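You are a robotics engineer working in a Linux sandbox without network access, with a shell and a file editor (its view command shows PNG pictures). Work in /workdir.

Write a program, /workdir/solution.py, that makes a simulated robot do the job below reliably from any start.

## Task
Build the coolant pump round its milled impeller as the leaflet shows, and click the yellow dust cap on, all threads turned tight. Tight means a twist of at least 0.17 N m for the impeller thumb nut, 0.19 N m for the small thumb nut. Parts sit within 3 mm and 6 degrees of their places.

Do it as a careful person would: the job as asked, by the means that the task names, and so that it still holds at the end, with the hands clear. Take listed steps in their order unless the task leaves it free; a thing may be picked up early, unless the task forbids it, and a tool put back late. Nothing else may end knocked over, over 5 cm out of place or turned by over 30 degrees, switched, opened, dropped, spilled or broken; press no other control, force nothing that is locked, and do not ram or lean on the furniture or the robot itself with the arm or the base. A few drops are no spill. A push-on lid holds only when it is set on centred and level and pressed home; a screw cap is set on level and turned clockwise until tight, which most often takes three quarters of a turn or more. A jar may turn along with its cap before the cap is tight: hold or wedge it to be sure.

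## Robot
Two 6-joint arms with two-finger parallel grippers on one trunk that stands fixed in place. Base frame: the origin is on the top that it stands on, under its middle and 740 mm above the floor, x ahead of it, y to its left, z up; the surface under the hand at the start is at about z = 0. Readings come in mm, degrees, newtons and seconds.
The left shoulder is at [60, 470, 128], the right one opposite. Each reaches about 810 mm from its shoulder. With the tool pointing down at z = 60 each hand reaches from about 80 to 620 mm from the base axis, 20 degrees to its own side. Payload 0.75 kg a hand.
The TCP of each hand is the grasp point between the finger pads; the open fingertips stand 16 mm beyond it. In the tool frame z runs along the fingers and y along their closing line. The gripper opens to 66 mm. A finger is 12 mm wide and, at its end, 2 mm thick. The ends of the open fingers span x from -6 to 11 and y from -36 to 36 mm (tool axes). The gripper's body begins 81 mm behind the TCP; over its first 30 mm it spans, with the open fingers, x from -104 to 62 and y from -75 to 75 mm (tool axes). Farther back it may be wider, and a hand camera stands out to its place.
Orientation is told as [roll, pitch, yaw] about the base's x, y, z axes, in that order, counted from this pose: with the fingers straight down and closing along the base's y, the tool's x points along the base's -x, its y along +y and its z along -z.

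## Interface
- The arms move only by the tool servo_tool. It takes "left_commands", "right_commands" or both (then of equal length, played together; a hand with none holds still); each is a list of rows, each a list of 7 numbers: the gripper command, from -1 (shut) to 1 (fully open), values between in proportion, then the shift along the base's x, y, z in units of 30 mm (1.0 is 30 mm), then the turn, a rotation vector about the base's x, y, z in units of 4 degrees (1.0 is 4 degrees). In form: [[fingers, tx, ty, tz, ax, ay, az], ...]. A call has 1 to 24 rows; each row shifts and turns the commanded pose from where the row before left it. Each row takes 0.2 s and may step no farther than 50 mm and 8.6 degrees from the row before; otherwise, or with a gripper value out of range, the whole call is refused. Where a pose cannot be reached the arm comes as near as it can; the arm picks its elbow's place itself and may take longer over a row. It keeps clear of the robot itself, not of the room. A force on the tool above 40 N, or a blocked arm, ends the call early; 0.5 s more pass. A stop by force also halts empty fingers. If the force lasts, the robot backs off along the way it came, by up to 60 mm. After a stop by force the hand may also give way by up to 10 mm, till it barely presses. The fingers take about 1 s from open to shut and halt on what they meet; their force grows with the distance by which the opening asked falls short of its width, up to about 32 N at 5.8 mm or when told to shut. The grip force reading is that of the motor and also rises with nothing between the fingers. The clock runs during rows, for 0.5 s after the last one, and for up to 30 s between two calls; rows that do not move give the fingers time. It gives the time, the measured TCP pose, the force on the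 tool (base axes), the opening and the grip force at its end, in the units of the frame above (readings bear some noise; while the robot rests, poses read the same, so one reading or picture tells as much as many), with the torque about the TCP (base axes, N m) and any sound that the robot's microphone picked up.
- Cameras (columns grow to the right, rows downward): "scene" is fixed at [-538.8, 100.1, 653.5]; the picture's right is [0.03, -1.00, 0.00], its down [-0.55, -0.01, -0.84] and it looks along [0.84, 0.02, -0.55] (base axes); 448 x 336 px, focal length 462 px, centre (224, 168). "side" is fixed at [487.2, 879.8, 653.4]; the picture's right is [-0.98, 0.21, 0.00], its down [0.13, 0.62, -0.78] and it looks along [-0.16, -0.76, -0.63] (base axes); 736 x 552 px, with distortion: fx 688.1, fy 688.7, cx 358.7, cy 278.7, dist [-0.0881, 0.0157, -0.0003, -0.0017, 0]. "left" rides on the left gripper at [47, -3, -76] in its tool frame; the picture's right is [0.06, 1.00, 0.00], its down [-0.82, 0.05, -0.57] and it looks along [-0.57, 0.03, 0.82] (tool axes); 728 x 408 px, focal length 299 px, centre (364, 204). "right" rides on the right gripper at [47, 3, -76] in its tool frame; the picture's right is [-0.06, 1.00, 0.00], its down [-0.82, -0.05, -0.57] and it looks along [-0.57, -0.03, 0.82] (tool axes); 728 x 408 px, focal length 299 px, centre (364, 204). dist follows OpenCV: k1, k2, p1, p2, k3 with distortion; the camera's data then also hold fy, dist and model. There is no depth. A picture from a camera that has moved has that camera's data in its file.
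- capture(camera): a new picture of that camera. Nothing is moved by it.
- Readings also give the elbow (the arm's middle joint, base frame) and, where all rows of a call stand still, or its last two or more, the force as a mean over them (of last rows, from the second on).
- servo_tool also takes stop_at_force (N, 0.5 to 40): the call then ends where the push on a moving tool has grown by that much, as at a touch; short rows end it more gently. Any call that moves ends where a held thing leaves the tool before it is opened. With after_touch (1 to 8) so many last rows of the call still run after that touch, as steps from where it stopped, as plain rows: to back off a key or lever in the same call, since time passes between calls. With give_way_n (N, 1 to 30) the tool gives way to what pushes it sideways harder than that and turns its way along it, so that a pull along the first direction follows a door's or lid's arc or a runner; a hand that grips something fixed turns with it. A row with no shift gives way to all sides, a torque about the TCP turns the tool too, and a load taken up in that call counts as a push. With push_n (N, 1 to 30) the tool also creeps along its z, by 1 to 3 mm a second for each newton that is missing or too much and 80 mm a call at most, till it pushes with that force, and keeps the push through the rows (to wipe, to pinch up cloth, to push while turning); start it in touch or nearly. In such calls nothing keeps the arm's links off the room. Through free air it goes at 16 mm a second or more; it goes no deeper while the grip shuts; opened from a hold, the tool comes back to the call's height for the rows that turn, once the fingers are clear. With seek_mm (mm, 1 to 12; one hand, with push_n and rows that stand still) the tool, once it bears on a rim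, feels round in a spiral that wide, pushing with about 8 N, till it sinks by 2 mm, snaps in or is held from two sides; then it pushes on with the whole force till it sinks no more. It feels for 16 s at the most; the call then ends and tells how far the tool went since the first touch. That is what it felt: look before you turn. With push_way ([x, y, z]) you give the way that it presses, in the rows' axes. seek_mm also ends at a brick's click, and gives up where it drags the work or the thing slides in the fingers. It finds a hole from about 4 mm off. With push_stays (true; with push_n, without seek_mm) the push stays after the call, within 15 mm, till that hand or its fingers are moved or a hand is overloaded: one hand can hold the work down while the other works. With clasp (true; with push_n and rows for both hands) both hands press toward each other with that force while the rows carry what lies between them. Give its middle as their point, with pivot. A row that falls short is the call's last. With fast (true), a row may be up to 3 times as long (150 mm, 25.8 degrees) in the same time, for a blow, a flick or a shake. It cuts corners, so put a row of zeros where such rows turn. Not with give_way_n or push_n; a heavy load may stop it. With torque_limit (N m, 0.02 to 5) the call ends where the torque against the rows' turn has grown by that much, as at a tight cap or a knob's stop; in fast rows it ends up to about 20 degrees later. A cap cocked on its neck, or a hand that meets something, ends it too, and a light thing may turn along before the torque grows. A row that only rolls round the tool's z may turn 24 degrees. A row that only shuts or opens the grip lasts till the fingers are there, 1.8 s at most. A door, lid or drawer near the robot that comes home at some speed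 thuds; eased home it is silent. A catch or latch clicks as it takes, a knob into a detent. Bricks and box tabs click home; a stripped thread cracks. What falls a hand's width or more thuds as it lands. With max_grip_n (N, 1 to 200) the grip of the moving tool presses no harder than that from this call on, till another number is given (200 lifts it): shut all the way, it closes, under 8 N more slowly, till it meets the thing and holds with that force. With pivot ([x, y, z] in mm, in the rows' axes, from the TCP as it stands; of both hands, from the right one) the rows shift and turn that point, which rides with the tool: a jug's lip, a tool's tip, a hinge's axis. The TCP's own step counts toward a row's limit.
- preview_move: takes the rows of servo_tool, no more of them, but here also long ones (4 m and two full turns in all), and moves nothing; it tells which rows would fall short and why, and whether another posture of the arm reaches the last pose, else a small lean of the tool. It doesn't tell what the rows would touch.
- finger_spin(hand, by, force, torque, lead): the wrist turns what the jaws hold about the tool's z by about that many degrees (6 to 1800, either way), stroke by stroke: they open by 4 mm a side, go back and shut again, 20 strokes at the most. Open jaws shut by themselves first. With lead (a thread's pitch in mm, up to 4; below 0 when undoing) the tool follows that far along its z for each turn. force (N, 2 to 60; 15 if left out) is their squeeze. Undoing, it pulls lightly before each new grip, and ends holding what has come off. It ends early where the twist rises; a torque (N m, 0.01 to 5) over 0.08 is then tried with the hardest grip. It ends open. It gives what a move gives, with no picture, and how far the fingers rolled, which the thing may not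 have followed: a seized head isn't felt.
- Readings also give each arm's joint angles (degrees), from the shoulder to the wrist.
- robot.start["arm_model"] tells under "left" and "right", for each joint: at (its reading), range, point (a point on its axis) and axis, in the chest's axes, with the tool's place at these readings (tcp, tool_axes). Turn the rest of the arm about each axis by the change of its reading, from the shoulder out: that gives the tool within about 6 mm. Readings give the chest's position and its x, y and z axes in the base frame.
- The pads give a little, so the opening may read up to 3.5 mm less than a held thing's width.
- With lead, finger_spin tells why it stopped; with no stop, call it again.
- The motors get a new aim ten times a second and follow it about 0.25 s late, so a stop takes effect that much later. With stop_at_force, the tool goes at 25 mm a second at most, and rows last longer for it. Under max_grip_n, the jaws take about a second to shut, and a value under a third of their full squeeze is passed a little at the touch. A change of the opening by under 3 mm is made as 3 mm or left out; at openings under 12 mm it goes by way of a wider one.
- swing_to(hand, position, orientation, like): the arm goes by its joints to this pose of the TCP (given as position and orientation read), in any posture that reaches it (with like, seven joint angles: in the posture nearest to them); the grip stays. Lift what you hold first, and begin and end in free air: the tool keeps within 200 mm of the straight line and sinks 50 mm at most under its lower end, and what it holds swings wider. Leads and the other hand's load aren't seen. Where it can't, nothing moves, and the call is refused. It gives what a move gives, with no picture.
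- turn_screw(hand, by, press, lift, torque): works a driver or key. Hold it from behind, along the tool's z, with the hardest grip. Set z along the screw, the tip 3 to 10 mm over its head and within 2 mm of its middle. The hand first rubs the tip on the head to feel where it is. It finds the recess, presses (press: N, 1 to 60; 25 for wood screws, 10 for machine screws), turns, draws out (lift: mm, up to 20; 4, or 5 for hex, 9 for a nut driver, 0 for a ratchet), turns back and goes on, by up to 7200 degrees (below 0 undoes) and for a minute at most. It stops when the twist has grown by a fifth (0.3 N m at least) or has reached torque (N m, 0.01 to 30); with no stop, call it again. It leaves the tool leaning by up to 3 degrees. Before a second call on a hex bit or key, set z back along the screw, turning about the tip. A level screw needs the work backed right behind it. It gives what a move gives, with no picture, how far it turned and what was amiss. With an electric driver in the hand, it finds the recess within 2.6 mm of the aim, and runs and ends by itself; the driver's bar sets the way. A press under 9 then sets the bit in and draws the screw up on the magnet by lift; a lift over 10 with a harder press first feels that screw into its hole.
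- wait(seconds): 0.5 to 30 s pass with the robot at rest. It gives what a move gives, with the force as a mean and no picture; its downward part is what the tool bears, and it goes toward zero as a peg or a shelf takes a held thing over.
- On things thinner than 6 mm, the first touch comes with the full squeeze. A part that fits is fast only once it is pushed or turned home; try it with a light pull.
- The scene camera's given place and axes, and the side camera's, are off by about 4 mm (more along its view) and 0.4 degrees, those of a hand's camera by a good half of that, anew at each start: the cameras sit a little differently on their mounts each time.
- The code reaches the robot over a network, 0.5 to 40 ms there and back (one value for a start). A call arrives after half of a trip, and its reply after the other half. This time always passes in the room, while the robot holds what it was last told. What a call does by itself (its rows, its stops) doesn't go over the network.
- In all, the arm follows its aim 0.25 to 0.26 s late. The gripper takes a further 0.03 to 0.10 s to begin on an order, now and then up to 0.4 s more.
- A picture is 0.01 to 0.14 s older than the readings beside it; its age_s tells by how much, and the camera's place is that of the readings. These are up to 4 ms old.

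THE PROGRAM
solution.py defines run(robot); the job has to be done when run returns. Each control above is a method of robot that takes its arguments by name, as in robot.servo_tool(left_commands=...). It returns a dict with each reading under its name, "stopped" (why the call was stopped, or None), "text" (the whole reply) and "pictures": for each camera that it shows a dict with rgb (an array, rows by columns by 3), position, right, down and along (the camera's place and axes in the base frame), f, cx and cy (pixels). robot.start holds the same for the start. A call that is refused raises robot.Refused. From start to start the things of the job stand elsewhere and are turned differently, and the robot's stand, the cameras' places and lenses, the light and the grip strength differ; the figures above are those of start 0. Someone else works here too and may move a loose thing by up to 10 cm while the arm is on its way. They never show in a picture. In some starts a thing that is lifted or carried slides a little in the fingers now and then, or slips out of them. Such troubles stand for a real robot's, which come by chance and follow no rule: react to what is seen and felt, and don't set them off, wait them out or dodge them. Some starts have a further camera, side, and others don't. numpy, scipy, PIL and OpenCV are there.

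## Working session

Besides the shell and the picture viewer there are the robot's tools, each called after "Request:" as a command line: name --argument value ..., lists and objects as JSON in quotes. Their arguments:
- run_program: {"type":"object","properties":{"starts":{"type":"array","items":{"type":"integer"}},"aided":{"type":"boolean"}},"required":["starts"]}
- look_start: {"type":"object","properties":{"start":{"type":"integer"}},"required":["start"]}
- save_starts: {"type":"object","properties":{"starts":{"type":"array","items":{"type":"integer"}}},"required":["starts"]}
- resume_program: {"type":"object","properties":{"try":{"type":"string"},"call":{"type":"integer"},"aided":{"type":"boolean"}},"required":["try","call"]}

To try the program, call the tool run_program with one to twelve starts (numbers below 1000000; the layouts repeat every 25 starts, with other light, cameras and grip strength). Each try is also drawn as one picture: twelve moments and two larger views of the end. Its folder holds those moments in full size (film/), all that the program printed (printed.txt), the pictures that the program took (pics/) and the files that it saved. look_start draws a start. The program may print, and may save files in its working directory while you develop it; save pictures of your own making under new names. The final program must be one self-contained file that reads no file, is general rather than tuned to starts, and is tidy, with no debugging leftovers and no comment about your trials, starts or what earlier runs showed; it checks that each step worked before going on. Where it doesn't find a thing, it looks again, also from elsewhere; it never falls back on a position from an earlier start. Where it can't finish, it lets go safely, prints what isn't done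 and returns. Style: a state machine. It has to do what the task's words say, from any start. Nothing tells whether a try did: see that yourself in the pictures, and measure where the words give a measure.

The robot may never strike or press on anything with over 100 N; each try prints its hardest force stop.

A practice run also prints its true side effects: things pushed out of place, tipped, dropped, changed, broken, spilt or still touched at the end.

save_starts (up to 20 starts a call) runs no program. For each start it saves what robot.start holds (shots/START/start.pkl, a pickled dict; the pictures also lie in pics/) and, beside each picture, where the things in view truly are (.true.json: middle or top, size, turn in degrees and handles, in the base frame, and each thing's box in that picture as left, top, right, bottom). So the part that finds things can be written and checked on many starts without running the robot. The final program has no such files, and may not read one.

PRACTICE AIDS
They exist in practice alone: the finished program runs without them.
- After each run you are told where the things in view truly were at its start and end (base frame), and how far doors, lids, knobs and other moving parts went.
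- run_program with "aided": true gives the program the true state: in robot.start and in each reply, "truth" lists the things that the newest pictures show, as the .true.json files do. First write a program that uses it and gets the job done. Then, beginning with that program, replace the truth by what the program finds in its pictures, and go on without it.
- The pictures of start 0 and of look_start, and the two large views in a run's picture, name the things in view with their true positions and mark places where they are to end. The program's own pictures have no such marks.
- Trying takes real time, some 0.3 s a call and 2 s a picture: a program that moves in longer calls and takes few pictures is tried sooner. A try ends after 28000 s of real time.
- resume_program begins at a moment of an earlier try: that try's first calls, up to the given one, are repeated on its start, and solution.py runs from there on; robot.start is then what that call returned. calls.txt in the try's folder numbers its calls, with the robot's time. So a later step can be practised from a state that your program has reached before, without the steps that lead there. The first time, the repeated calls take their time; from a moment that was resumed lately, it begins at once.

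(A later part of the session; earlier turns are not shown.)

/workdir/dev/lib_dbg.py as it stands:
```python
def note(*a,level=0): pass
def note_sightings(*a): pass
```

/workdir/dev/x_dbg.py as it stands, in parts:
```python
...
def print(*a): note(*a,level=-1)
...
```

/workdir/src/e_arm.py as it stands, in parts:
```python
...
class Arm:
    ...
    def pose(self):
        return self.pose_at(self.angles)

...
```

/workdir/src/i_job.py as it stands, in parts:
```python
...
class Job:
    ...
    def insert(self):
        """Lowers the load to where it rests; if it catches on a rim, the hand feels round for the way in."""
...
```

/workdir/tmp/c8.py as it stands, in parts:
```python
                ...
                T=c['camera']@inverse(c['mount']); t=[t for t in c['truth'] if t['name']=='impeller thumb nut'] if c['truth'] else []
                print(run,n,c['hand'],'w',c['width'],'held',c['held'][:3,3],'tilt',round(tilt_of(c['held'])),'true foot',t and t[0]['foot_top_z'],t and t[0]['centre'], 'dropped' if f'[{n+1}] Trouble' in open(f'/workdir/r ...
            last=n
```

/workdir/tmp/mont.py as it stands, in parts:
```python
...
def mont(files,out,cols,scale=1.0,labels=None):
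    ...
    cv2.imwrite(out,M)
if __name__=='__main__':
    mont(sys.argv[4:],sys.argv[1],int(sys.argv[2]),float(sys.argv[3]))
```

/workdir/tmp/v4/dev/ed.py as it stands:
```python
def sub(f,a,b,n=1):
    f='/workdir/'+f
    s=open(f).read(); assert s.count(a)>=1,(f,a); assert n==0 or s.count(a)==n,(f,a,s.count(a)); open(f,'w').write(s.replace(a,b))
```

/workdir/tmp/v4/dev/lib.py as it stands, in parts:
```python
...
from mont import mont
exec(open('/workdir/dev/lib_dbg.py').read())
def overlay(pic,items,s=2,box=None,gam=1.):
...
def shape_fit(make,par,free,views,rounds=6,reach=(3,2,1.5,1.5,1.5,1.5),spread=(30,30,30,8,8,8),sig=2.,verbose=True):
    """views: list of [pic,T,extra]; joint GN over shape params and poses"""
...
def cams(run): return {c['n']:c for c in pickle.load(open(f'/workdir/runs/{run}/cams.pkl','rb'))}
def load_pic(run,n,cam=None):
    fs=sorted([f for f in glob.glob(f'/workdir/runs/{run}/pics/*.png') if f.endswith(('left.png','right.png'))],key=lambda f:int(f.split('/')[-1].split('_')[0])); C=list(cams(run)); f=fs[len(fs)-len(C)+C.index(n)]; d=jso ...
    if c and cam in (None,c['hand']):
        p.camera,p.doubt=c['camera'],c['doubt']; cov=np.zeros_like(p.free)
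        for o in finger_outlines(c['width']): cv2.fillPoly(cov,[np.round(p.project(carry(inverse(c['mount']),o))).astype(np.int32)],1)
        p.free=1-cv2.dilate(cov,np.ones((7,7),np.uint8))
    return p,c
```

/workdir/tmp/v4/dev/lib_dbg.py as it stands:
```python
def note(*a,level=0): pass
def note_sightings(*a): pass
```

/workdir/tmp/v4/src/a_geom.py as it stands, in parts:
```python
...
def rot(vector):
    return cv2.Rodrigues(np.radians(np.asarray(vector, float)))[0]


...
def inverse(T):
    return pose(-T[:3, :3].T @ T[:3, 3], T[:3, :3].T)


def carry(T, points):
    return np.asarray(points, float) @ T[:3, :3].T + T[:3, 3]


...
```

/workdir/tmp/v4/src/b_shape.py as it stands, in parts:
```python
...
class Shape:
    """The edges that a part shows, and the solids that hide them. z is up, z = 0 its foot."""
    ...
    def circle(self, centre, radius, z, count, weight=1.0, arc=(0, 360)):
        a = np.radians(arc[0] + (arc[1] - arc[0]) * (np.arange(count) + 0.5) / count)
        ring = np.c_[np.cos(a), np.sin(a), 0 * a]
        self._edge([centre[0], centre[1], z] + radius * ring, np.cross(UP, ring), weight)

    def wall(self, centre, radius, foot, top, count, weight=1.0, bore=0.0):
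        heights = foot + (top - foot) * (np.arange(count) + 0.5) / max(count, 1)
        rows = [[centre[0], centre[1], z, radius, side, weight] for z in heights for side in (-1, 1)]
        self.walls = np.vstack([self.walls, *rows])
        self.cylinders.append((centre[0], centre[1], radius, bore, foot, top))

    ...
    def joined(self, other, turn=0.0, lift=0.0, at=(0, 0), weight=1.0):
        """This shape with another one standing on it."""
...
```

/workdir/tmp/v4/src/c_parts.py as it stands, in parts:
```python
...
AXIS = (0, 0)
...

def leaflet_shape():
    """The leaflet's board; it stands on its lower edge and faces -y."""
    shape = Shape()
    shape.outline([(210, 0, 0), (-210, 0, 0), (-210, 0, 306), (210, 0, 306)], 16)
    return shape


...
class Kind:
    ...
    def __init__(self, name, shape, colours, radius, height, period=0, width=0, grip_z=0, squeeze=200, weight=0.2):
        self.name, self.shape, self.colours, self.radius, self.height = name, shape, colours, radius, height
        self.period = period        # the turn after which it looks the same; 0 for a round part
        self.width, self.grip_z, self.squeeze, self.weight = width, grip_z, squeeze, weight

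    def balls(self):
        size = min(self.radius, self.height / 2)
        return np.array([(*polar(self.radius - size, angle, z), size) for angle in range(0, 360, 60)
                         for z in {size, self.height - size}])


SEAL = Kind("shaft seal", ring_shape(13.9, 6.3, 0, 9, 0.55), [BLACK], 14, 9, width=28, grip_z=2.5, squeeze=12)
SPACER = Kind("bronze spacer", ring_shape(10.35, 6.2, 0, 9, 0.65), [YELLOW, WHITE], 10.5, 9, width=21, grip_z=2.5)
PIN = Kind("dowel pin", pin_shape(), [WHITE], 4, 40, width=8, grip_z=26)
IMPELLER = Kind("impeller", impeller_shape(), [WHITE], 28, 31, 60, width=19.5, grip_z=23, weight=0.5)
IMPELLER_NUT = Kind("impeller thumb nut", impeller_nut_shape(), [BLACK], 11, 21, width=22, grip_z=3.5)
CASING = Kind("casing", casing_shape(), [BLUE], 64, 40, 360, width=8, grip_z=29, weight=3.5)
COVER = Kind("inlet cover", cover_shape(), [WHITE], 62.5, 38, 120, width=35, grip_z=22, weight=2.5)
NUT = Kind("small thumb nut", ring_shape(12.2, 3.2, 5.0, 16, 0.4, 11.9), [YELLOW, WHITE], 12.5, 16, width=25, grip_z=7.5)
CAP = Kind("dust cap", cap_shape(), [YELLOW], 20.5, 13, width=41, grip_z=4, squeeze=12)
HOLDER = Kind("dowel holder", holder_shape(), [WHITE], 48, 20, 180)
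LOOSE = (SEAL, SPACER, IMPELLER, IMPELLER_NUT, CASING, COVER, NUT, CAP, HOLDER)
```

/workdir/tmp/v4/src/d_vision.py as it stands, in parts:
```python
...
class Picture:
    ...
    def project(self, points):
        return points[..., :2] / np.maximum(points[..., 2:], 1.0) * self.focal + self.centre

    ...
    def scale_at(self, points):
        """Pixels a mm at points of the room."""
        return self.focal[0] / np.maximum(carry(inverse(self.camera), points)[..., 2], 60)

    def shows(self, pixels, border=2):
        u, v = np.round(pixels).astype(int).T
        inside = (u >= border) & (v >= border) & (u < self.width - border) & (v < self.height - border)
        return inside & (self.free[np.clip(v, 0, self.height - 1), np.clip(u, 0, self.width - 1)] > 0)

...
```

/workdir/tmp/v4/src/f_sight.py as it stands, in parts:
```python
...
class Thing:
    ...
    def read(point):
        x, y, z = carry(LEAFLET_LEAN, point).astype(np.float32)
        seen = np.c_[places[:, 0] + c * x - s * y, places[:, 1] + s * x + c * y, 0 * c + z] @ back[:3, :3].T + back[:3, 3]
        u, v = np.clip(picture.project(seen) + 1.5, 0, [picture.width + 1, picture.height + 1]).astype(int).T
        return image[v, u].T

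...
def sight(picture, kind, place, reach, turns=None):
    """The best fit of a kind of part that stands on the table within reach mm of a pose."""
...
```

Request:
run_program --starts '[0,4,14,16]' --aided true

```text
start 0: the program ran to its end; ended at 566 s after 447 calls; force stops 0; side effects: none; picture: runs/030_start0/film.png
truly, at the start (base frame, mm): shaft seal middle [609.0, 191.0, 5.0], turned 0.0 degrees; bronze spacer middle [145.0, 35.0, 5.0], turned -26.0 degrees; milled impeller middle [306.0, 442.0, 16.0], turned -29.0 degrees; dowel pin middle [172.0, -135.0, 24.0], turned -101.0 degrees; dowel pin middle [162.0, -184.0, 24.0], turned -101.0 degrees; pump casing middle [511.0, 108.0, 20.0], turned -141.0 degrees; inlet cover middle [289.0, -71.0, 19.0], turned -121.0 degrees; impeller thumb nut middle [406.0, 254.0, 11.0], turned -31.0 degrees; dust cap middle [64.0, -91.0, 7.0], turned 64.0 degrees; small thumb nut middle [72.0, 71.0, 8.0], turned 156.0 degrees; small thumb nut middle [150.0, 179.0, 8.0], turned -86.0 degrees; small thumb nut middle [51.0, 225.0, 8.0], turned 68.0 degrees; pump pedestal middle [276.0, 120.0, 51.0], turned -135.0 degrees; leaflet middle [548.0, -122.0, 133.0], turned -135.0 degrees; dowel holder middle [167.0, -160.0, 10.0], turned -101.0 degrees
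truly, at the end (base frame, mm): shaft seal middle [617.0, 145.0, 5.0], turned 72.0 degrees; bronze spacer middle [180.0, -88.0, 5.0], turned 35.0 degrees; milled impeller middle [320.0, 384.0, 17.0], turned 54.0 degrees; dowel pin middle [111.0, -14.0, 4.0], turned -152.0 degrees; dowel pin middle [160.0, -169.0, 40.0], turned -83.0 degrees; pump casing middle [511.0, 108.0, 20.0], turned -141.0 degrees; inlet cover middle [289.0, -71.0, 19.0], turned -121.0 degrees; impeller thumb nut middle [532.0, 294.0, 11.0], turned 90.0 degrees; dust cap middle [69.0, -98.0, 7.0], turned 47.0 degrees; small thumb nut middle [-27.0, 215.0, 8.0], turned -137.0 degrees; small thumb nut middle [186.0, 196.0, 8.0], turned -34.0 degrees; small thumb nut middle [51.0, 225.0, 8.0], turned 68.0 degrees; dowel holder middle [166.0, -160.0, 10.0], turned -101.0 degrees; pump pedestal middle [276.0, 120.0, 51.0], turned -135.0 degrees; leaflet middle [548.0, -122.0, 133.0], turned -135.0 degrees
calls 447 cpu 69

start 4: the program ran to its end; ended at 568 s after 441 calls; force stops 0; side effects: none; picture: runs/030_start4/film.png
truly, at the start (base frame, mm): shaft seal middle [69.0, 53.0, 5.0], turned -55.0 degrees; bronze spacer middle [287.0, 258.0, 5.0], turned -63.0 degrees; milled impeller middle [587.0, 138.0, 16.0], turned 118.0 degrees; dowel pin middle [62.0, -79.0, 24.0], turned -140.0 degrees; dowel pin middle [24.0, -111.0, 24.0], turned -140.0 degrees; pump casing middle [447.0, 217.0, 20.0], turned -64.0 degrees; inlet cover middle [210.0, -137.0, 19.0], turned 117.0 degrees; impeller thumb nut middle [177.0, 265.0, 11.0], turned 73.0 degrees; dust cap middle [75.0, -182.0, 7.0], turned -60.0 degrees; small thumb nut middle [252.0, 189.0, 8.0], turned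 -114.0 degrees; small thumb nut middle [273.0, -273.0, 8.0], turned 121.0 degrees; small thumb nut middle [122.0, 2.0, 8.0], turned 66.0 degrees; pump pedestal middle [276.0, 49.0, 51.0], turned -135.0 degrees; leaflet middle [572.0, -205.0, 133.0], turned -136.0 degrees; dowel holder middle [43.0, -95.0, 10.0], turned -140.0 degrees
truly, at the end (base frame, mm): shaft seal middle [71.0, 68.0, 5.0], turned -84.0 degrees; bronze spacer middle [351.0, 239.0, 11.0], turned -123.0 degrees; milled impeller middle [603.0, 146.0, 16.0], turned 99.0 degrees; dowel pin middle [64.0, -88.0, 33.0], turned -132.0 degrees; dowel pin middle [25.0, -117.0, 40.0], turned -133.0 degrees; pump casing middle [447.0, 217.0, 20.0], turned -64.0 degrees; inlet cover middle [210.0, -137.0, 19.0], turned 117.0 degrees; impeller thumb nut middle [194.0, 201.0, 11.0], turned 176.0 degrees; dust cap middle [75.0, -118.0, 16.0], turned 115.0 degrees; small thumb nut middle [255.0, 181.0, 8.0], turned -176.0 degrees; small thumb nut middle [194.0, -176.0, 8.0], turned -32.0 degrees; small thumb nut middle [122.0, 2.0, 8.0], turned 59.0 degrees; pump pedestal middle [276.0, 49.0, 51.0], turned -135.0 degrees; dowel holder middle [43.0, -96.0, 10.0], turned -139.0 degrees; leaflet middle [572.0, -205.0, 133.0], turned -136.0 degrees
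calls 441 cpu 60

start 14: the program ran to its end; ended at 512 s after 405 calls; force stops 0; side effects: none; picture: runs/030_start14/film.png
truly, at the start (base frame, mm): shaft seal middle [84.0, 21.0, 5.0], turned 111.0 degrees; bronze spacer middle [107.0, 183.0, 5.0], turned 159.0 degrees; milled impeller middle [330.0, 192.0, 16.0], turned 78.0 degrees; dowel pin middle [7.0, -196.0, 24.0], turned -100.0 degrees; dowel pin middle [-2.0, -245.0, 24.0], turned -100.0 degrees; pump casing middle [436.0, 81.0, 20.0], turned -7.0 degrees; inlet cover middle [181.0, -279.0, 19.0], turned 166.0 degrees; impeller thumb nut middle [332.0, -151.0, 11.0], turned -36.0 degrees; dust cap middle [59.0, -332.0, 7.0], turned 148.0 degrees; small thumb nut middle [236.0, 247.0, 8.0], turned 94.0 degrees; small thumb nut middle [-89.0, -153.0, 8.0], turned -49.0 degrees; small thumb nut middle [-106.0, -360.0, 8.0], turned 151.0 degrees; pump pedestal middle [205.0, -21.0, 51.0], turned -135.0 degrees; leaflet middle [573.0, -198.0, 133.0], turned -135.0 degrees; dowel holder middle [2.0, -220.0, 10.0], turned -100.0 degrees
truly, at the end (base frame, mm): shaft seal middle [54.0, 25.0, 5.0], turned -52.0 degrees; bronze spacer middle [35.0, 139.0, 5.0], turned 42.0 degrees; milled impeller middle [347.0, 115.0, 16.0], turned 93.0 degrees; dowel pin middle [47.0, -177.0, 4.0], turned 152.0 degrees; dowel pin middle [-2.0, -246.0, 24.0], turned -89.0 degrees; pump casing middle [437.0, 81.0, 20.0], turned -7.0 degrees; inlet cover middle [181.0, -279.0, 19.0], turned 166.0 degrees; impeller thumb nut middle [237.0, -139.0, 11.0], turned 8.0 degrees; dust cap middle [77.0, -333.0, 7.0], turned 134.0 degrees; small thumb nut middle [219.0, 241.0, 13.0], turned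 116.0 degrees; small thumb nut middle [-128.0, -187.0, 8.0], turned -57.0 degrees; small thumb nut middle [-104.0, -402.0, 12.0], turned -158.0 degrees; dowel holder middle [3.0, -221.0, 10.0], turned -100.0 degrees; pump pedestal middle [205.0, -21.0, 51.0], turned -135.0 degrees; leaflet middle [573.0, -198.0, 133.0], turned -135.0 degrees
calls 405 cpu 64

start 16: the program ran to its end; ended at 514 s after 416 calls; force stops 0; side effects: none; picture: runs/030_start16/film.png
truly, at the start (base frame, mm): shaft seal middle [194.0, 32.0, 5.0], turned -166.0 degrees; bronze spacer middle [185.0, 268.0, 5.0], turned 89.0 degrees; milled impeller middle [82.0, 170.0, 16.0], turned 0.0 degrees; dowel pin middle [219.0, -254.0, 24.0], turned -59.0 degrees; dowel pin middle [245.0, -296.0, 24.0], turned -59.0 degrees; pump casing middle [427.0, 337.0, 20.0], turned 101.0 degrees; inlet cover middle [247.0, -102.0, 19.0], turned 75.0 degrees; impeller thumb nut middle [514.0, 439.0, 11.0], turned -42.0 degrees; dust cap middle [381.0, -266.0, 7.0], turned 5.0 degrees; small thumb nut middle [125.0, 52.0, 8.0], turned 178.0 degrees; small thumb nut middle [483.0, 166.0, 8.0], turned 108.0 degrees; small thumb nut middle [411.0, -66.0, 8.0], turned 89.0 degrees; pump pedestal middle [310.0, 80.0, 51.0], turned -90.0 degrees; dowel holder middle [232.0, -275.0, 10.0], turned -59.0 degrees; leaflet middle [691.0, 93.0, 133.0], turned -90.0 degrees
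truly, at the end (base frame, mm): shaft seal middle [218.0, 69.0, 5.0], turned 93.0 degrees; bronze spacer middle [179.0, 219.0, 5.0], turned 102.0 degrees; milled impeller middle [86.0, 174.0, 16.0], turned -1.0 degrees; dowel pin middle [213.0, -268.0, 40.0], turned -75.0 degrees; dowel pin middle [241.0, -303.0, 40.0], turned -37.0 degrees; pump casing middle [427.0, 337.0, 20.0], turned 101.0 degrees; inlet cover middle [247.0, -102.0, 19.0], turned 75.0 degrees; impeller thumb nut middle [378.0, 648.0, 11.0], turned 148.0 degrees; dust cap middle [309.0, -223.0, 7.0], turned 64.0 degrees; small thumb nut middle [113.0, 103.0, 8.0], turned -156.0 degrees; small thumb nut middle [574.0, 254.0, 8.0], turned 24.0 degrees; small thumb nut middle [408.0, 18.0, 8.0], turned -86.0 degrees; dowel holder middle [233.0, -277.0, 10.0], turned -58.0 degrees; pump pedestal middle [310.0, 80.0, 51.0], turned -90.0 degrees
calls 416 cpu 64
```

```bash
cd /workdir; for r in runs/030_*; do echo $r; grep -h "DROP\|FELL\|FAILED" $r/log.txt | python3 -c "
import sys,re
for l in sys.stdin:
    if 'FELL' in l:
        d=eval(l[l.index('{'):]); print('    ',l.split()[1],d['name'],d['centre'],'tilt',d['tilt'],'yaw',d['yaw'],d['foot_top_z'])
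    else: print(l.strip()[2:],end='')
"; tail -1 $r/log.txt; done; grep -h FELL runs/030_start0/log.txt | head -1
```

```text
runs/030_start0
[66] DROP dowel pin 0 [ 165.9 -127.2   96. ]     [73] dowel pin [161.0, -184.0, 24.0] tilt 0 yaw -101.0 [4.0, 44.0]
[103] DROP dowel pin 0 [ 156.5 -168.7   98.6]     [110] dowel pin [160.0, -169.0, 40.0] tilt 0 yaw -83.0 [20.0, 60.0]
[143] DROP small thumb nut 0 [146.2 178.7  79.1]     [150] small thumb nut [186.0, 196.0, 8.0] tilt 180 yaw -34.0 [0.0, 16.0]
[182] DROP small thumb nut 39.37 [ 74.6  65.5 100.5]     [189] small thumb nut [51.0, 225.0, 8.0] tilt 0 yaw 68.0 [0.0, 16.0]
[249] DROP small thumb nut -48.58 [  2.7 240.2 117.1]     [256] small thumb nut [-27.0, 215.0, 8.0] tilt 0 yaw -137.0 [0.0, 16.0]
[287] DROP impeller thumb nut 32.04 [403.  262.3 121.7]     [294] impeller thumb nut [453.0, 298.0, 11.0] tilt 0 yaw 91.0 [0.0, 21.0]
[324] DROP bronze spacer 38.24 [146.5  40.4 107.6]     [331] bronze spacer [180.0, -88.0, 5.0] tilt 180 yaw 35.0 [0.0, 9.0]
[360] DROP shaft seal 52.81 [588.8 186.3  99.8]     [367] shaft seal [617.0, 145.0, 5.0] tilt 180 yaw 72.0 [0.0, 9.0]
[387] DROP dust cap -56.24 [ 73.4 -89.   98.8]     [394] dust cap [69.0, -98.0, 7.0] tilt 0 yaw 47.0 [0.0, 13.0]
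[424] DROP impeller -57.63 [304.4 454.7 117.9]     [431] milled impeller [320.0, 384.0, 17.0] tilt 124 yaw 54.0 [-24.0, 59.0]
0 [447] == next_step shaft seal t=0
runs/030_start14
[49] DROP dowel pin 0 [   8.2 -190.4   99.9]     [56] dowel pin [47.0, -177.0, 4.0] tilt 90 yaw 152.0 [-1.0, 9.0]
[87] DROP dowel pin 0 [  -0.  -240.2   99.9]     [94] dowel pin [-2.0, -246.0, 24.0] tilt 0 yaw -89.0 [4.0, 44.0]
[124] DROP small thumb nut 0 [ -85.8 -150.9   79.6]     [131] small thumb nut [-128.0, -187.0, 8.0] tilt 180 yaw -57.0 [0.0, 16.0]
[164] DROP small thumb nut -40.67 [230.9 241.3  98.5]     [171] small thumb nut [219.0, 241.0, 13.0] tilt 90 yaw 116.0 [-5.0, 30.0]
[206] DROP small thumb nut -56.21 [-119.4 -352.8  113.1]     [214] small thumb nut [-104.0, -402.0, 12.0] tilt 90 yaw -158.0 [-6.0, 30.0]
[237] DROP impeller thumb nut 41.87 [ 328.3 -163.5   89.9]     [244] impeller thumb nut [237.0, -139.0, 11.0] tilt 0 yaw 8.0 [0.0, 21.0]
[277] DROP bronze spacer -45.87 [ 97.3 181.9 104.2]     [284] bronze spacer [35.0, 139.0, 5.0] tilt 180 yaw 42.0 [0.0, 9.0]
[317] DROP shaft seal 49.34 [ 98.9  24.7 105.2]     [324] shaft seal [52.0, 30.0, 13.0] tilt 48 yaw -36.0 [-4.0, 31.0]
[349] DROP dust cap 46.97 [  57.1 -312.7  102.8]     [356] dust cap [77.0, -333.0, 7.0] tilt 0 yaw 134.0 [0.0, 13.0]
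[384] DROP impeller 56.24 [326.6 207.7 109.8]     [391] milled impeller [347.0, 115.0, 16.0] tilt 0 yaw 93.0 [0.0, 31.0]
0 [405] == next_step shaft seal t=0
runs/030_start16
[49] DROP dowel pin 0 [ 209.9 -265.7   98.1]     [56] dowel pin [212.0, -267.0, 40.0] tilt 0 yaw -75.0 [20.0, 60.0]
[86] DROP dowel pin 0 [ 239.1 -301.1  100.2]     [93] dowel pin [241.0, -303.0, 40.0] tilt 0 yaw -37.0 [20.0, 60.0]
[123] DROP small thumb nut 0 [122.7  56.   77.4]     [130] small thumb nut [113.0, 103.0, 8.0] tilt 180 yaw -156.0 [0.0, 16.0]
[163] DROP small thumb nut 42.14 [399.9 -59.9 120.2]     [170] small thumb nut [408.0, 18.0, 8.0] tilt 180 yaw -86.0 [0.0, 16.0]
[200] DROP small thumb nut -59.43 [462.5 171.8 115.2]     [207] small thumb nut [574.0, 254.0, 8.0] tilt 180 yaw 24.0 [0.0, 16.0]
[236] DROP impeller thumb nut 48.69 [499.3 432.2  88.4]     [243] impeller thumb nut [378.0, 648.0, 11.0] tilt 90 yaw 148.0 [-4.0, 27.0]
[274] DROP bronze spacer 30.18 [186.  276.5 109.3]     [281] bronze spacer [179.0, 219.0, 5.0] tilt 0 yaw 102.0 [0.0, 9.0]
[311] DROP shaft seal 55.43 [185.7  23.1  84.3]     [318] shaft seal [218.0, 69.0, 5.0] tilt 180 yaw 93.0 [0.0, 9.0]
[352] DROP dust cap 50.33 [ 375.5 -282.2   89.8]     [359] dust cap [309.0, -223.0, 7.0] tilt 180 yaw 64.0 [0.0, 13.0]
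[393] DROP impeller -59.89 [ 65.1 171.7 113.8]     [400] milled impeller [86.0, 174.0, 16.0] tilt 0 yaw -1.0 [0.0, 31.0]
0 [416] == next_step shaft seal t=0
runs/030_start4
[52] DROP dowel pin 0 [ 59.6 -74.6 100.2]     [59] dowel pin [64.0, -87.0, 33.0] tilt 33 yaw -133.0 [13.0, 53.0]
[95] DROP dowel pin 0 [  22.  -116.8   98.7]     [102] dowel pin [25.0, -117.0, 40.0] tilt 0 yaw -133.0 [20.0, 60.0]
[132] DROP small thumb nut 0 [117.6   4.9  78. ]     [139] small thumb nut [122.0, 2.0, 8.0] tilt 0 yaw 59.0 [0.0, 16.0]
[170] DROP small thumb nut -41.90 [252.6 202.  115.6]     [177] small thumb nut [255.0, 181.0, 8.0] tilt 0 yaw -176.0 [0.0, 16.0]
[212] DROP small thumb nut 52.51 [ 275.9 -284.8  100.2]     [219] small thumb nut [194.0, -176.0, 8.0] tilt 180 yaw -32.0 [0.0, 16.0]
[264] DROP impeller thumb nut 41.17 [203.8 164.9 105.7]     [271] impeller thumb nut [194.0, 201.0, 11.0] tilt 90 yaw 176.0 [-4.0, 27.0]
[304] DROP bronze spacer -49.99 [277.4 264.5  91.6]     [311] bronze spacer [351.0, 239.0, 11.0] tilt 90 yaw -123.0 [-3.0, 24.0]
[347] DROP shaft seal -59.41 [ 65.9  69.9 101.3]     [356] shaft seal [71.0, 68.0, 5.0] tilt 0 yaw -84.0 [0.0, 9.0]
[390] DROP dust cap -45.12 [  58.5 -190.   112.3]     [397] dust cap [75.0, -118.0, 16.0] tilt 150 yaw 115.0 [-2.0, 34.0]
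[432] DROP impeller -49.44 [564.  138.2 108.7]     [439] milled impeller [603.0, 146.0, 16.0] tilt 0 yaw 99.0 [0.0, 31.0]
0 [441] == next_step shaft seal t=0
0 [73] FELL {'name': 'dowel pin', 'centre': [161.0, -184.0, 24.0], 'size': [8.0, 8.0, 40.0], 'yaw': -101.0, 'tilt': 0, 'foot_top_z': [4.0, 44.0]}
```

```bash
cd /workdir && cat tmp/mont.py; cat > tmp/fall.py <<'E'
import sys; sys.path.insert(0,'/workdir/dev')
from lib import *
def falls():
    out=[]
    for run in ['030_start0','030_start4','030_start14','030_start16']:
        L=open(f'/workdir/runs/{run}/log.txt').read().splitlines(); C=cams(run)
        for l in L:
            if 'FELL' in l:
                n=int(l.split()[1][1:-1]); d=eval(l[l.index('{'):])
                ns=[k for k in C if k>n][:3]
                out.append((run,n,d,ns))
    return out
def crop(p,c,half=28,size=240):
    uv=p.project(carry(inverse(p.camera),c)); s=p.scale_at(np.array(c,float)); h=half*s
    M=np.array([[size/2/h,0,size/2-uv[0]*size/2/h],[0,size/2/h,size/2-uv[1]*size/2/h]])
    return cv2.warpAffine(p.rgb[:,:,::-1],M,(size,size),flags=cv2.INTER_CUBIC)
if __name__=='__main__':
    for name,keys in (('pin',['pin']),('nut',['small']),('misc',['seal','spacer']),('misc2',['cap','impeller'])):
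        ims=[]
        for run,n,d,ns in falls():
            if any(k in d['name'] for k in keys) and (d['tilt'] or name=='pin'):
                for k in ns[:3] if name!='nut' else ns[1:]:
                    p,c=load_pic(run,k); im=crop(p,d['centre'],45 if name=='pin' or 'milled' in d['name'] else 28)
                    cv2.putText(im,f"{run[9:]} {k} t{d['tilt']}",(2,14),0,.5,(0,0,255),1); ims.append(im)
        while len(ims)%6: ims.append(ims[0]*0)
        cv2.imwrite(f'/workdir/tmp/f_{name}.png',np.vstack([np.hstack(ims[i:i+6]) for i in range(0,len(ims),6)]))
E
python3 tmp/fall.py
```

```text
import sys,cv2,numpy as np,glob,os
def mont(files,out,cols,scale=1.0,labels=None):
    ims=[cv2.imread(f) if isinstance(f,str) else f for f in files]
    h=max(i.shape[0] for i in ims); w=max(i.shape[1] for i in ims)
    rows=(len(ims)+cols-1)//cols
    M=np.zeros((rows*h,cols*w,3),np.uint8)
    for k,i in enumerate(ims):
        i=i.copy()
        l=labels[k] if labels else (files[k][-28:] if isinstance(files[k],str) else str(k))
        cv2.putText(i,l,(3,12),cv2.FONT_HERSHEY_SIMPLEX,0.45,(0,0,255),1)
        M[k//cols*h:k//cols*h+i.shape[0],k%cols*w:k%cols*w+i.shape[1]]=i
    if scale!=1: M=cv2.resize(M,None,fx=scale,fy=scale,interpolation=cv2.INTER_AREA if scale<1 else cv2.INTER_CUBIC)
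    cv2.imwrite(out,M)
if __name__=='__main__':
    mont(sys.argv[4:],sys.argv[1],int(sys.argv[2]),float(sys.argv[3]))
```

View /workdir/tmp/f_pin.png

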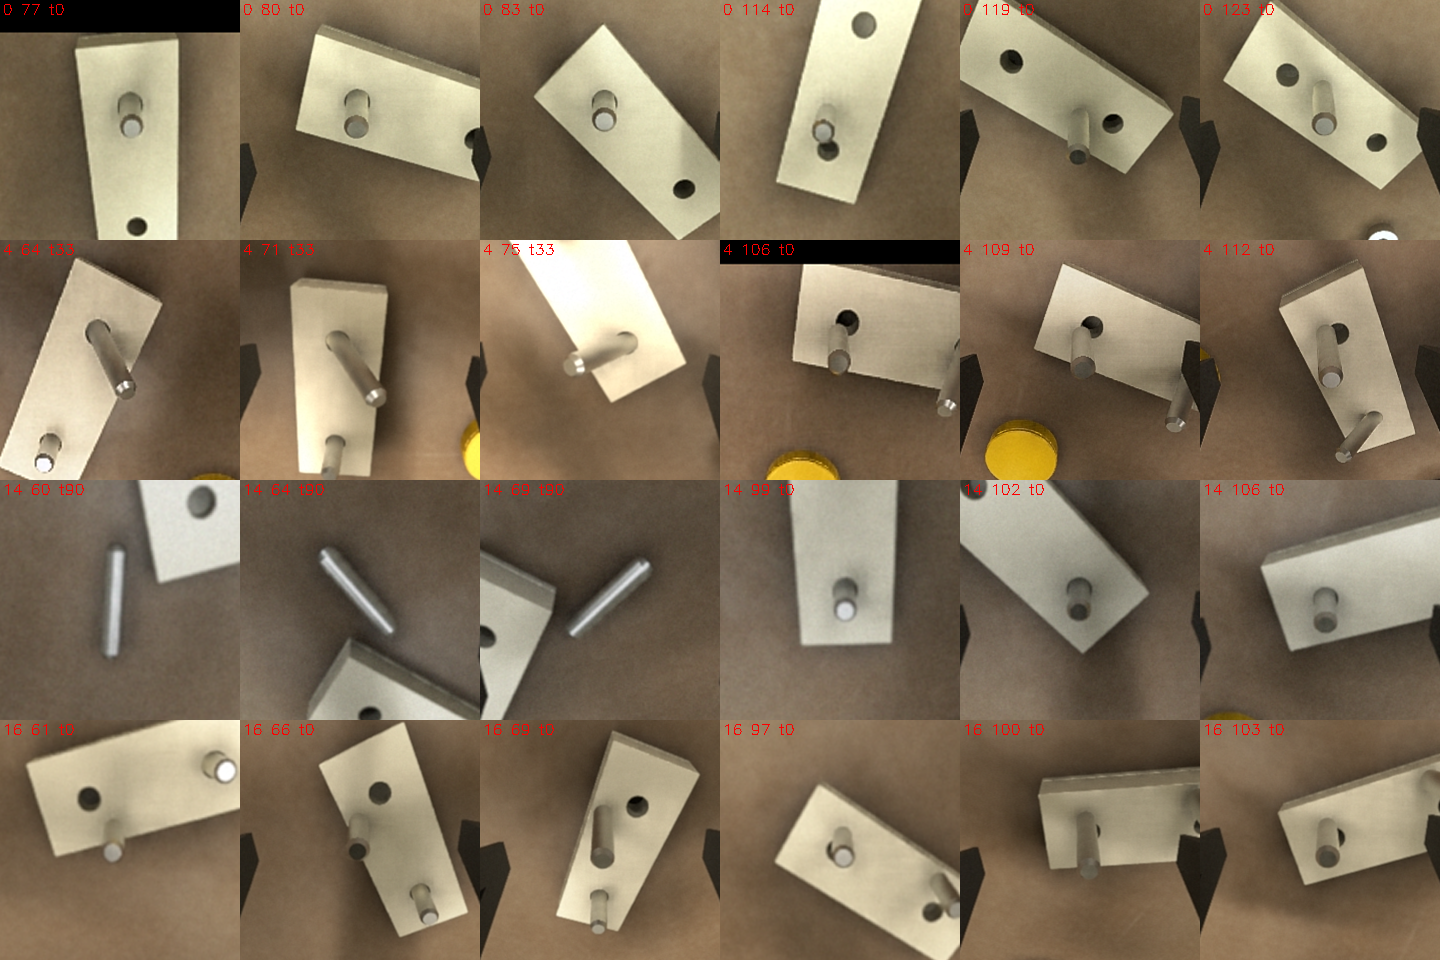

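View /workdir/tmp/f_nut.png

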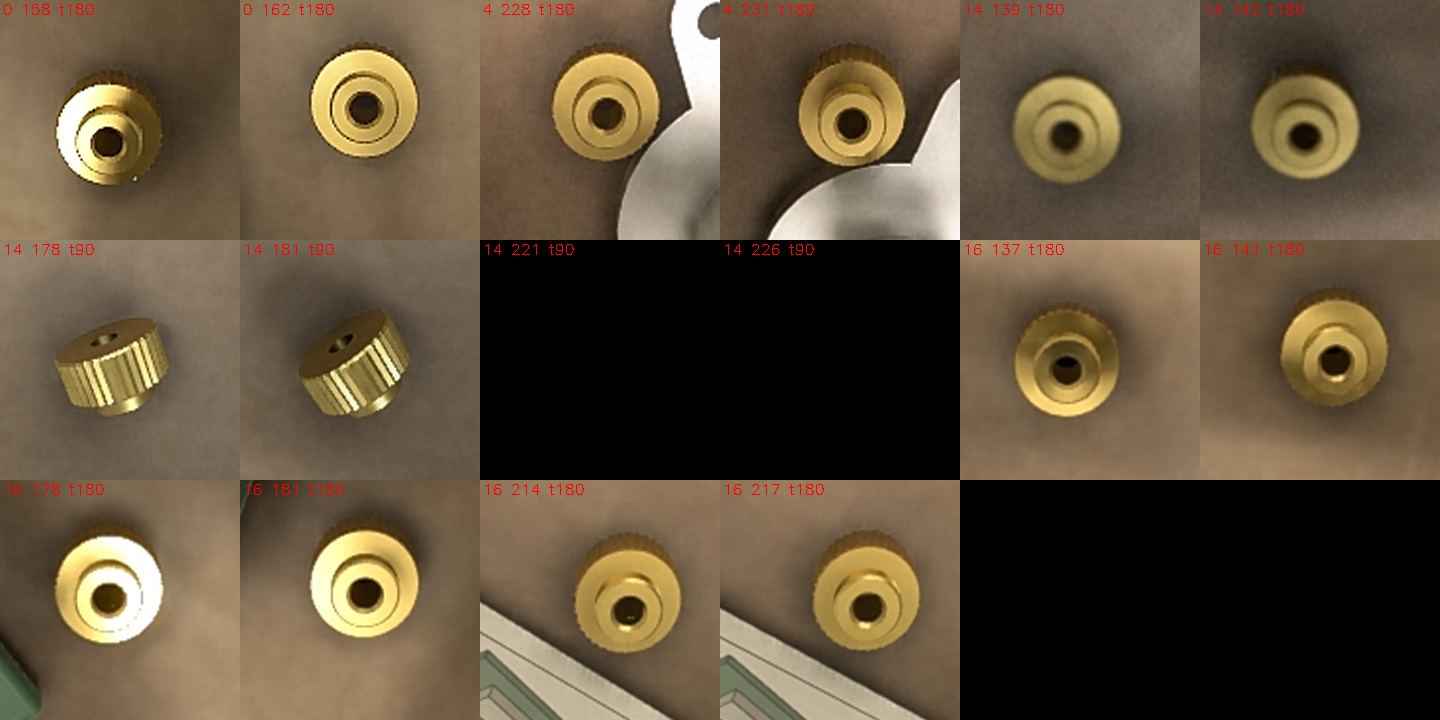

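View /workdir/tmp/f_misc.png

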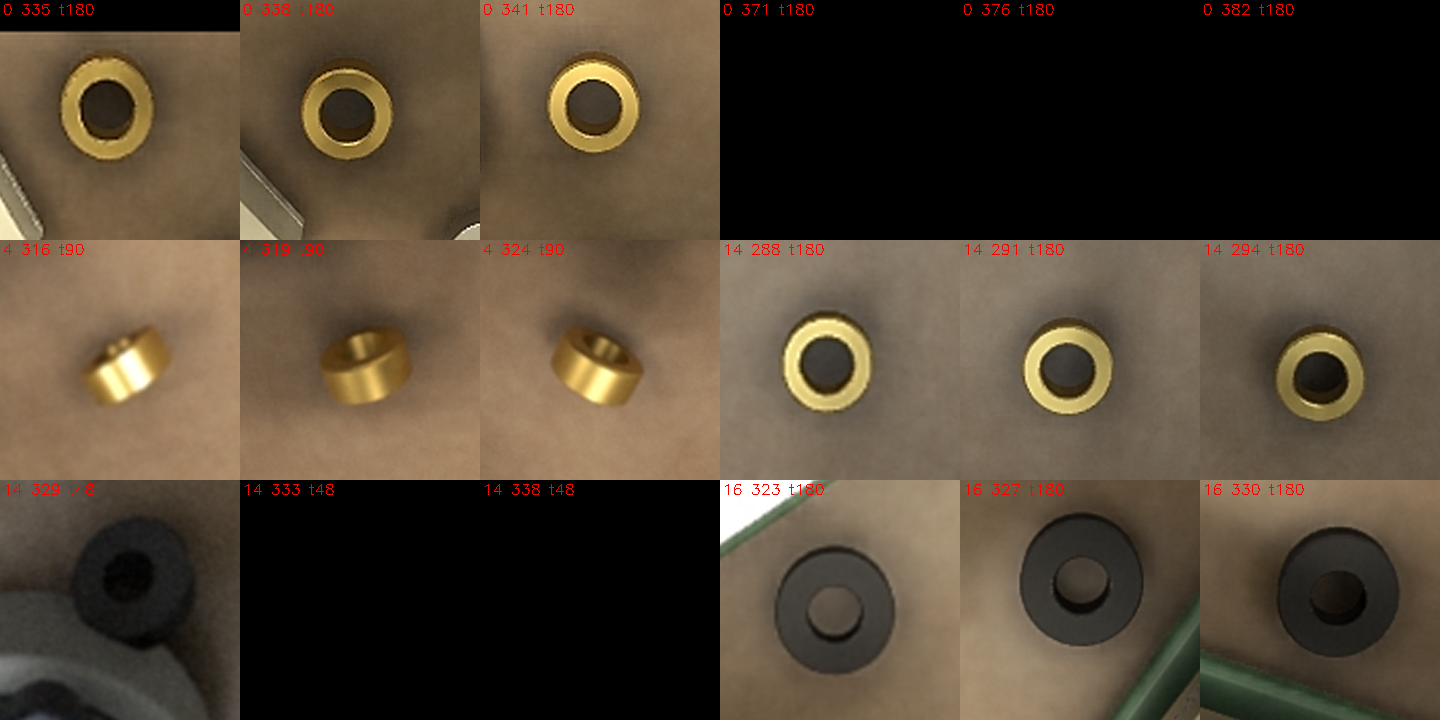

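View /workdir/tmp/f_misc2.png

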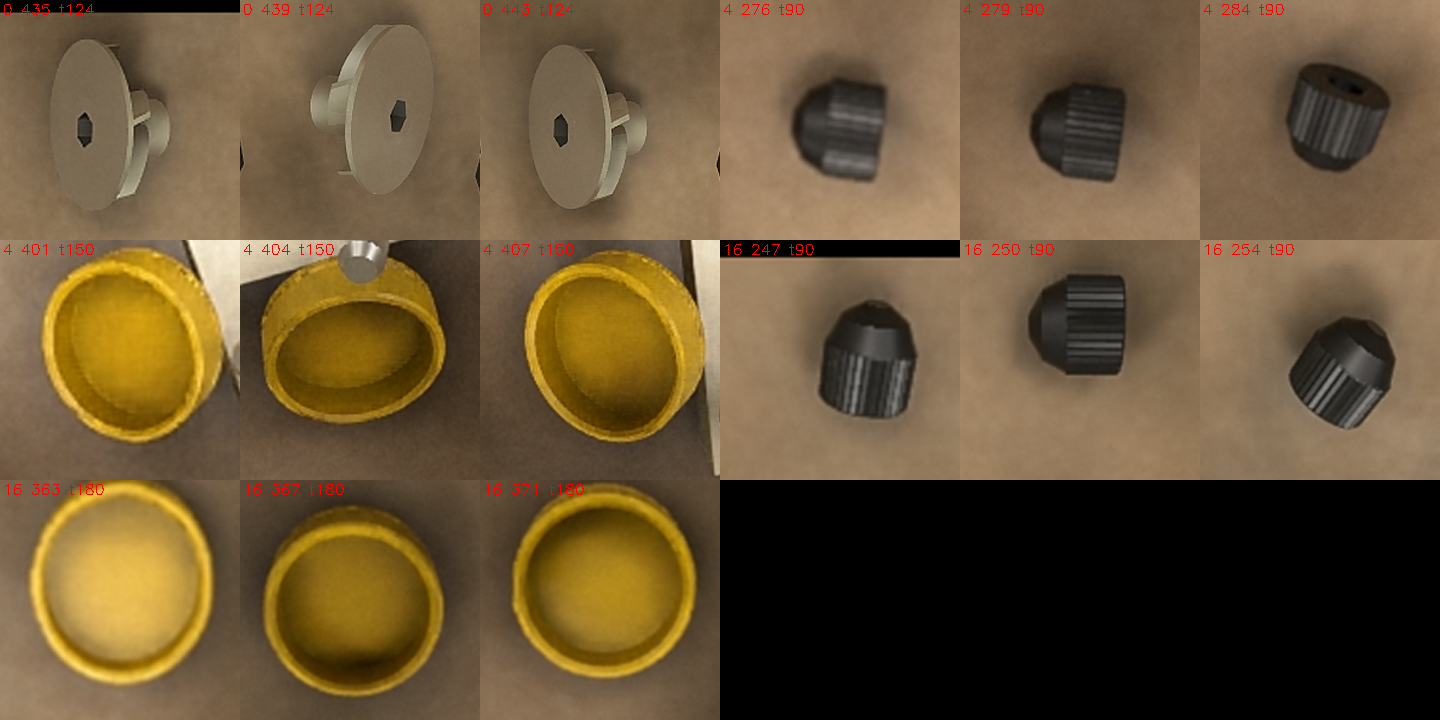

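```bash
cd /workdir && cat dev/ed.py dev/lib_dbg.py; cat >> src/b_shape.py <<'E'
class Tipped:
    """A shape that lies at a pose."""

    def __init__(self, shape, T):
        self.shape, self.T, self.back = shape, T, inverse(T)

    def edges(self, eye):
        points, tangents, weights = self.shape.edges(carry(self.back, eye))
        return carry(self.T, points), tangents @ self.back[:3, :3], weights

    def hides(self, points, eye, margin=-0.25):
        return self.shape.hides(carry(self.back, points), carry(self.back, eye), margin)

    def gap(self, points):
        return self.shape.gap(carry(self.back, points))


E
python3 - <<'E'
import sys; sys.path.insert(0,'dev')
from ed import sub
f='src/c_parts.py'
sub(f,'''def leaflet_shape():''','''def underside_shape(bore, collar=None, height=0):
    """What only a fallen part shows: the mouth of its bore, and its collar."""
    shape = Shape()
    shape.circle(AXIS, bore, 0, 12 + int(bore * 1.5))
    if collar:
        shape.circle(AXIS, collar, 0, 24)
        shape.circle(AXIS, collar, height, 16, 0.5)
        shape.wall(AXIS, collar, 0, height, 1, bore=bore)
    return shape


def leaflet_shape():''')
sub(f,'''        self.width, self.grip_z, self.squeeze, self.weight = width, grip_z, squeeze, weight
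''','''        self.width, self.grip_z, self.squeeze, self.weight = width, grip_z, squeeze, weight
        self.deep = height - grip_z                             # how far the fingertips go past its top
        self.upright, self.lie, self.fallen = self, pose(), []  # a fallen kind is its upright kind at pose lie
        self.rim, self.totter, self.reversible = np.zeros((1, 3)), 0, False

    def may_fall(self, tilts, totter, underside=None):
        """Adds the kinds of thing that a round part is when it rests tilted that far.

        Let go at a tilt of up to totter, it comes to stand again. A part with no underside stands on either end.
        """
        shape = self.shape.joined(underside or Shape())
        self.rim, self.totter, self.reversible = np.vstack([self.rim, shape.points]), totter, not underside
        for tilt in tilts:
            other, axes = copy.copy(self), rot([0, tilt, 0])
            low, high = (self.rim @ axes.T).min(0), (self.rim @ axes.T).max(0)
            other.lie = pose([-(low[0] + high[0]) / 2, 0, -low[2]], axes)
            other.shape, other.radius, other.height = Tipped(shape, other.lie), max(high[:2] - low[:2]) / 2, high[2] - low[2]
            other.period, other.deep = 0 if tilt == 180 else 180 if tilt == 90 and self.reversible else 360, 16
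            self.fallen.append(other)
''')
sub(f,'''NUT, CAP, HOLDER)
''','''NUT, CAP, HOLDER)
SEAL.may_fall([90], 30)
SPACER.may_fall([90], 30)
PIN.may_fall([90, 33], 0)
IMPELLER_NUT.may_fall([90, 120], 30, underside_shape(4.2))
NUT.may_fall([46, 90, 180], 10, underside_shape(3.3, 7.7, 5))
CAP.may_fall([90, 180], 30, underside_shape(17.6))
''')
E
cat > tmp/f2.py <<'E'
import sys; sys.path.insert(0,'/workdir/tmp')
from fall import *
# fit underside parameters on flipped nuts / caps
def views(name,tilt):
    out=[]
    for run,n,d,ns in falls():
        if d['name']==name and d['tilt']==tilt:
            for k in ns:
                p,c=load_pic(run,k); P=np.array(d['centre'],float)
                if p.shows(p.project(carry(inverse(p.camera),P[None])),20)[0] and p.scale_at(P)>1.4: out.append((p,P))
    return out
def nut(q):
    s=Shape(); s.circle(AXIS,q['r'],q['z0'],28); s.circle(AXIS,q['r2'],q['z1'],28,.5); s.wall(AXIS,q['r2'],q['z0'],q['z1'],2)
    s.circle(AXIS,q['b'],0,20); s.circle(AXIS,q['c'],q['cz'],24); s.circle(AXIS,q['c2'],5,16,.5); s.wall(AXIS,q['c2'],0,5,1,bore=3)
    return Tipped(s,NUT.fallen[2].lie)
V=[]
for p,P in views('small thumb nut',180):
    t=sight(p,NUT.fallen[2],pose(P*[1,1,0]),12); V.append([p,inverse(p.camera)@t.T])
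q=shape_fit(nut,dict(r=11.9,z0=5.4,r2=12.2,z1=15.6,b=3.3,c=7.7,cz=0,c2=7.7),['r','z0','b','c','cz','c2'],V,spread=(3,3,.5,.3,.3,.1))
ims=[]
for p,T in V[:12]:
    uv=p.project(carry(T,[0,0,8])); ims.append(overlay(p,[(nut(q),T)],4,(uv[0]-36,uv[1]-36,uv[0]+36,uv[1]+36)))
def cap(q):
    s=Shape(); s.circle(AXIS,q['r'],0,36); s.circle(AXIS,20.4,12,36,.6); s.wall(AXIS,20.4,0,12,2); s.circle(AXIS,q['b'],0,36)
    return Tipped(s,CAP.fallen[1].lie)
V=[]
for p,P in views('dust cap',180):
    t=sight(p,CAP.fallen[1],pose(P*[1,1,0]),12); V.append([p,inverse(p.camera)@t.T])
q=shape_fit(cap,dict(r=20.4,b=17.6),['r','b'],V,spread=(3,3,.5,.3,.3,.1))
for p,T in V[:3]:
    uv=p.project(carry(T,[0,0,8])); ims.append(overlay(p,[(cap(q),T)],3,(uv[0]-48,uv[1]-48,uv[0]+48,uv[1]+48)))
mont(ims,'tmp/o.png',5)
E
python3 tmp/f2.py
```

```text
def sub(f,a,b,n=1):
    f='/workdir/'+f
    s=open(f).read(); assert s.count(a)>=1,(f,a); assert n==0 or s.count(a)==n,(f,a,s.count(a)); open(f,'w').write(s.replace(a,b))
def note(*a,level=0): pass
def note_sightings(*a): pass
share [0.84 0.75 0.89 0.76 0.78 0.82 0.7  0.72 0.7  0.8  0.73 0.72 0.72 0.77 0.8  0.81 0.81]
r=12.22±0.02, z0=3.93±0.09, b=3.31±0.02, c=7.67±0.02, cz=-0.34±0.12, c2=7.56±0.06
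share [0.83 0.83 0.86]
r=20.46±0.05, b=17.76±0.06Traceback (most recent call last):
  File "/workdir/tmp/f2.py", line 32, in <module>
    mont(ims,'tmp/o.png',5)
    ~~~~^^^^^^^^^^^^^^^^^^^
  File "/workdir/tmp/mont.py", line 10, in mont
    cv2.putText(i,l,(3,12),cv2.FONT_HERSHEY_SIMPLEX,0.45,(0,0,255),1)
    ~~~~~~~~~~~^^^^^^^^^^^^^^^^^^^^^^^^^^^^^^^^^^^^^^^^^^^^^^^^^^^^^^
cv2.error: OpenCV(4.12.0) :-1: error: (-5:Bad argument) in function 'putText'
> Overload resolution failed:
>  - Layout of the output array img is incompatible with cv::Mat
>  - Expected Ptr<cv::UMat> for argument 'img'
```

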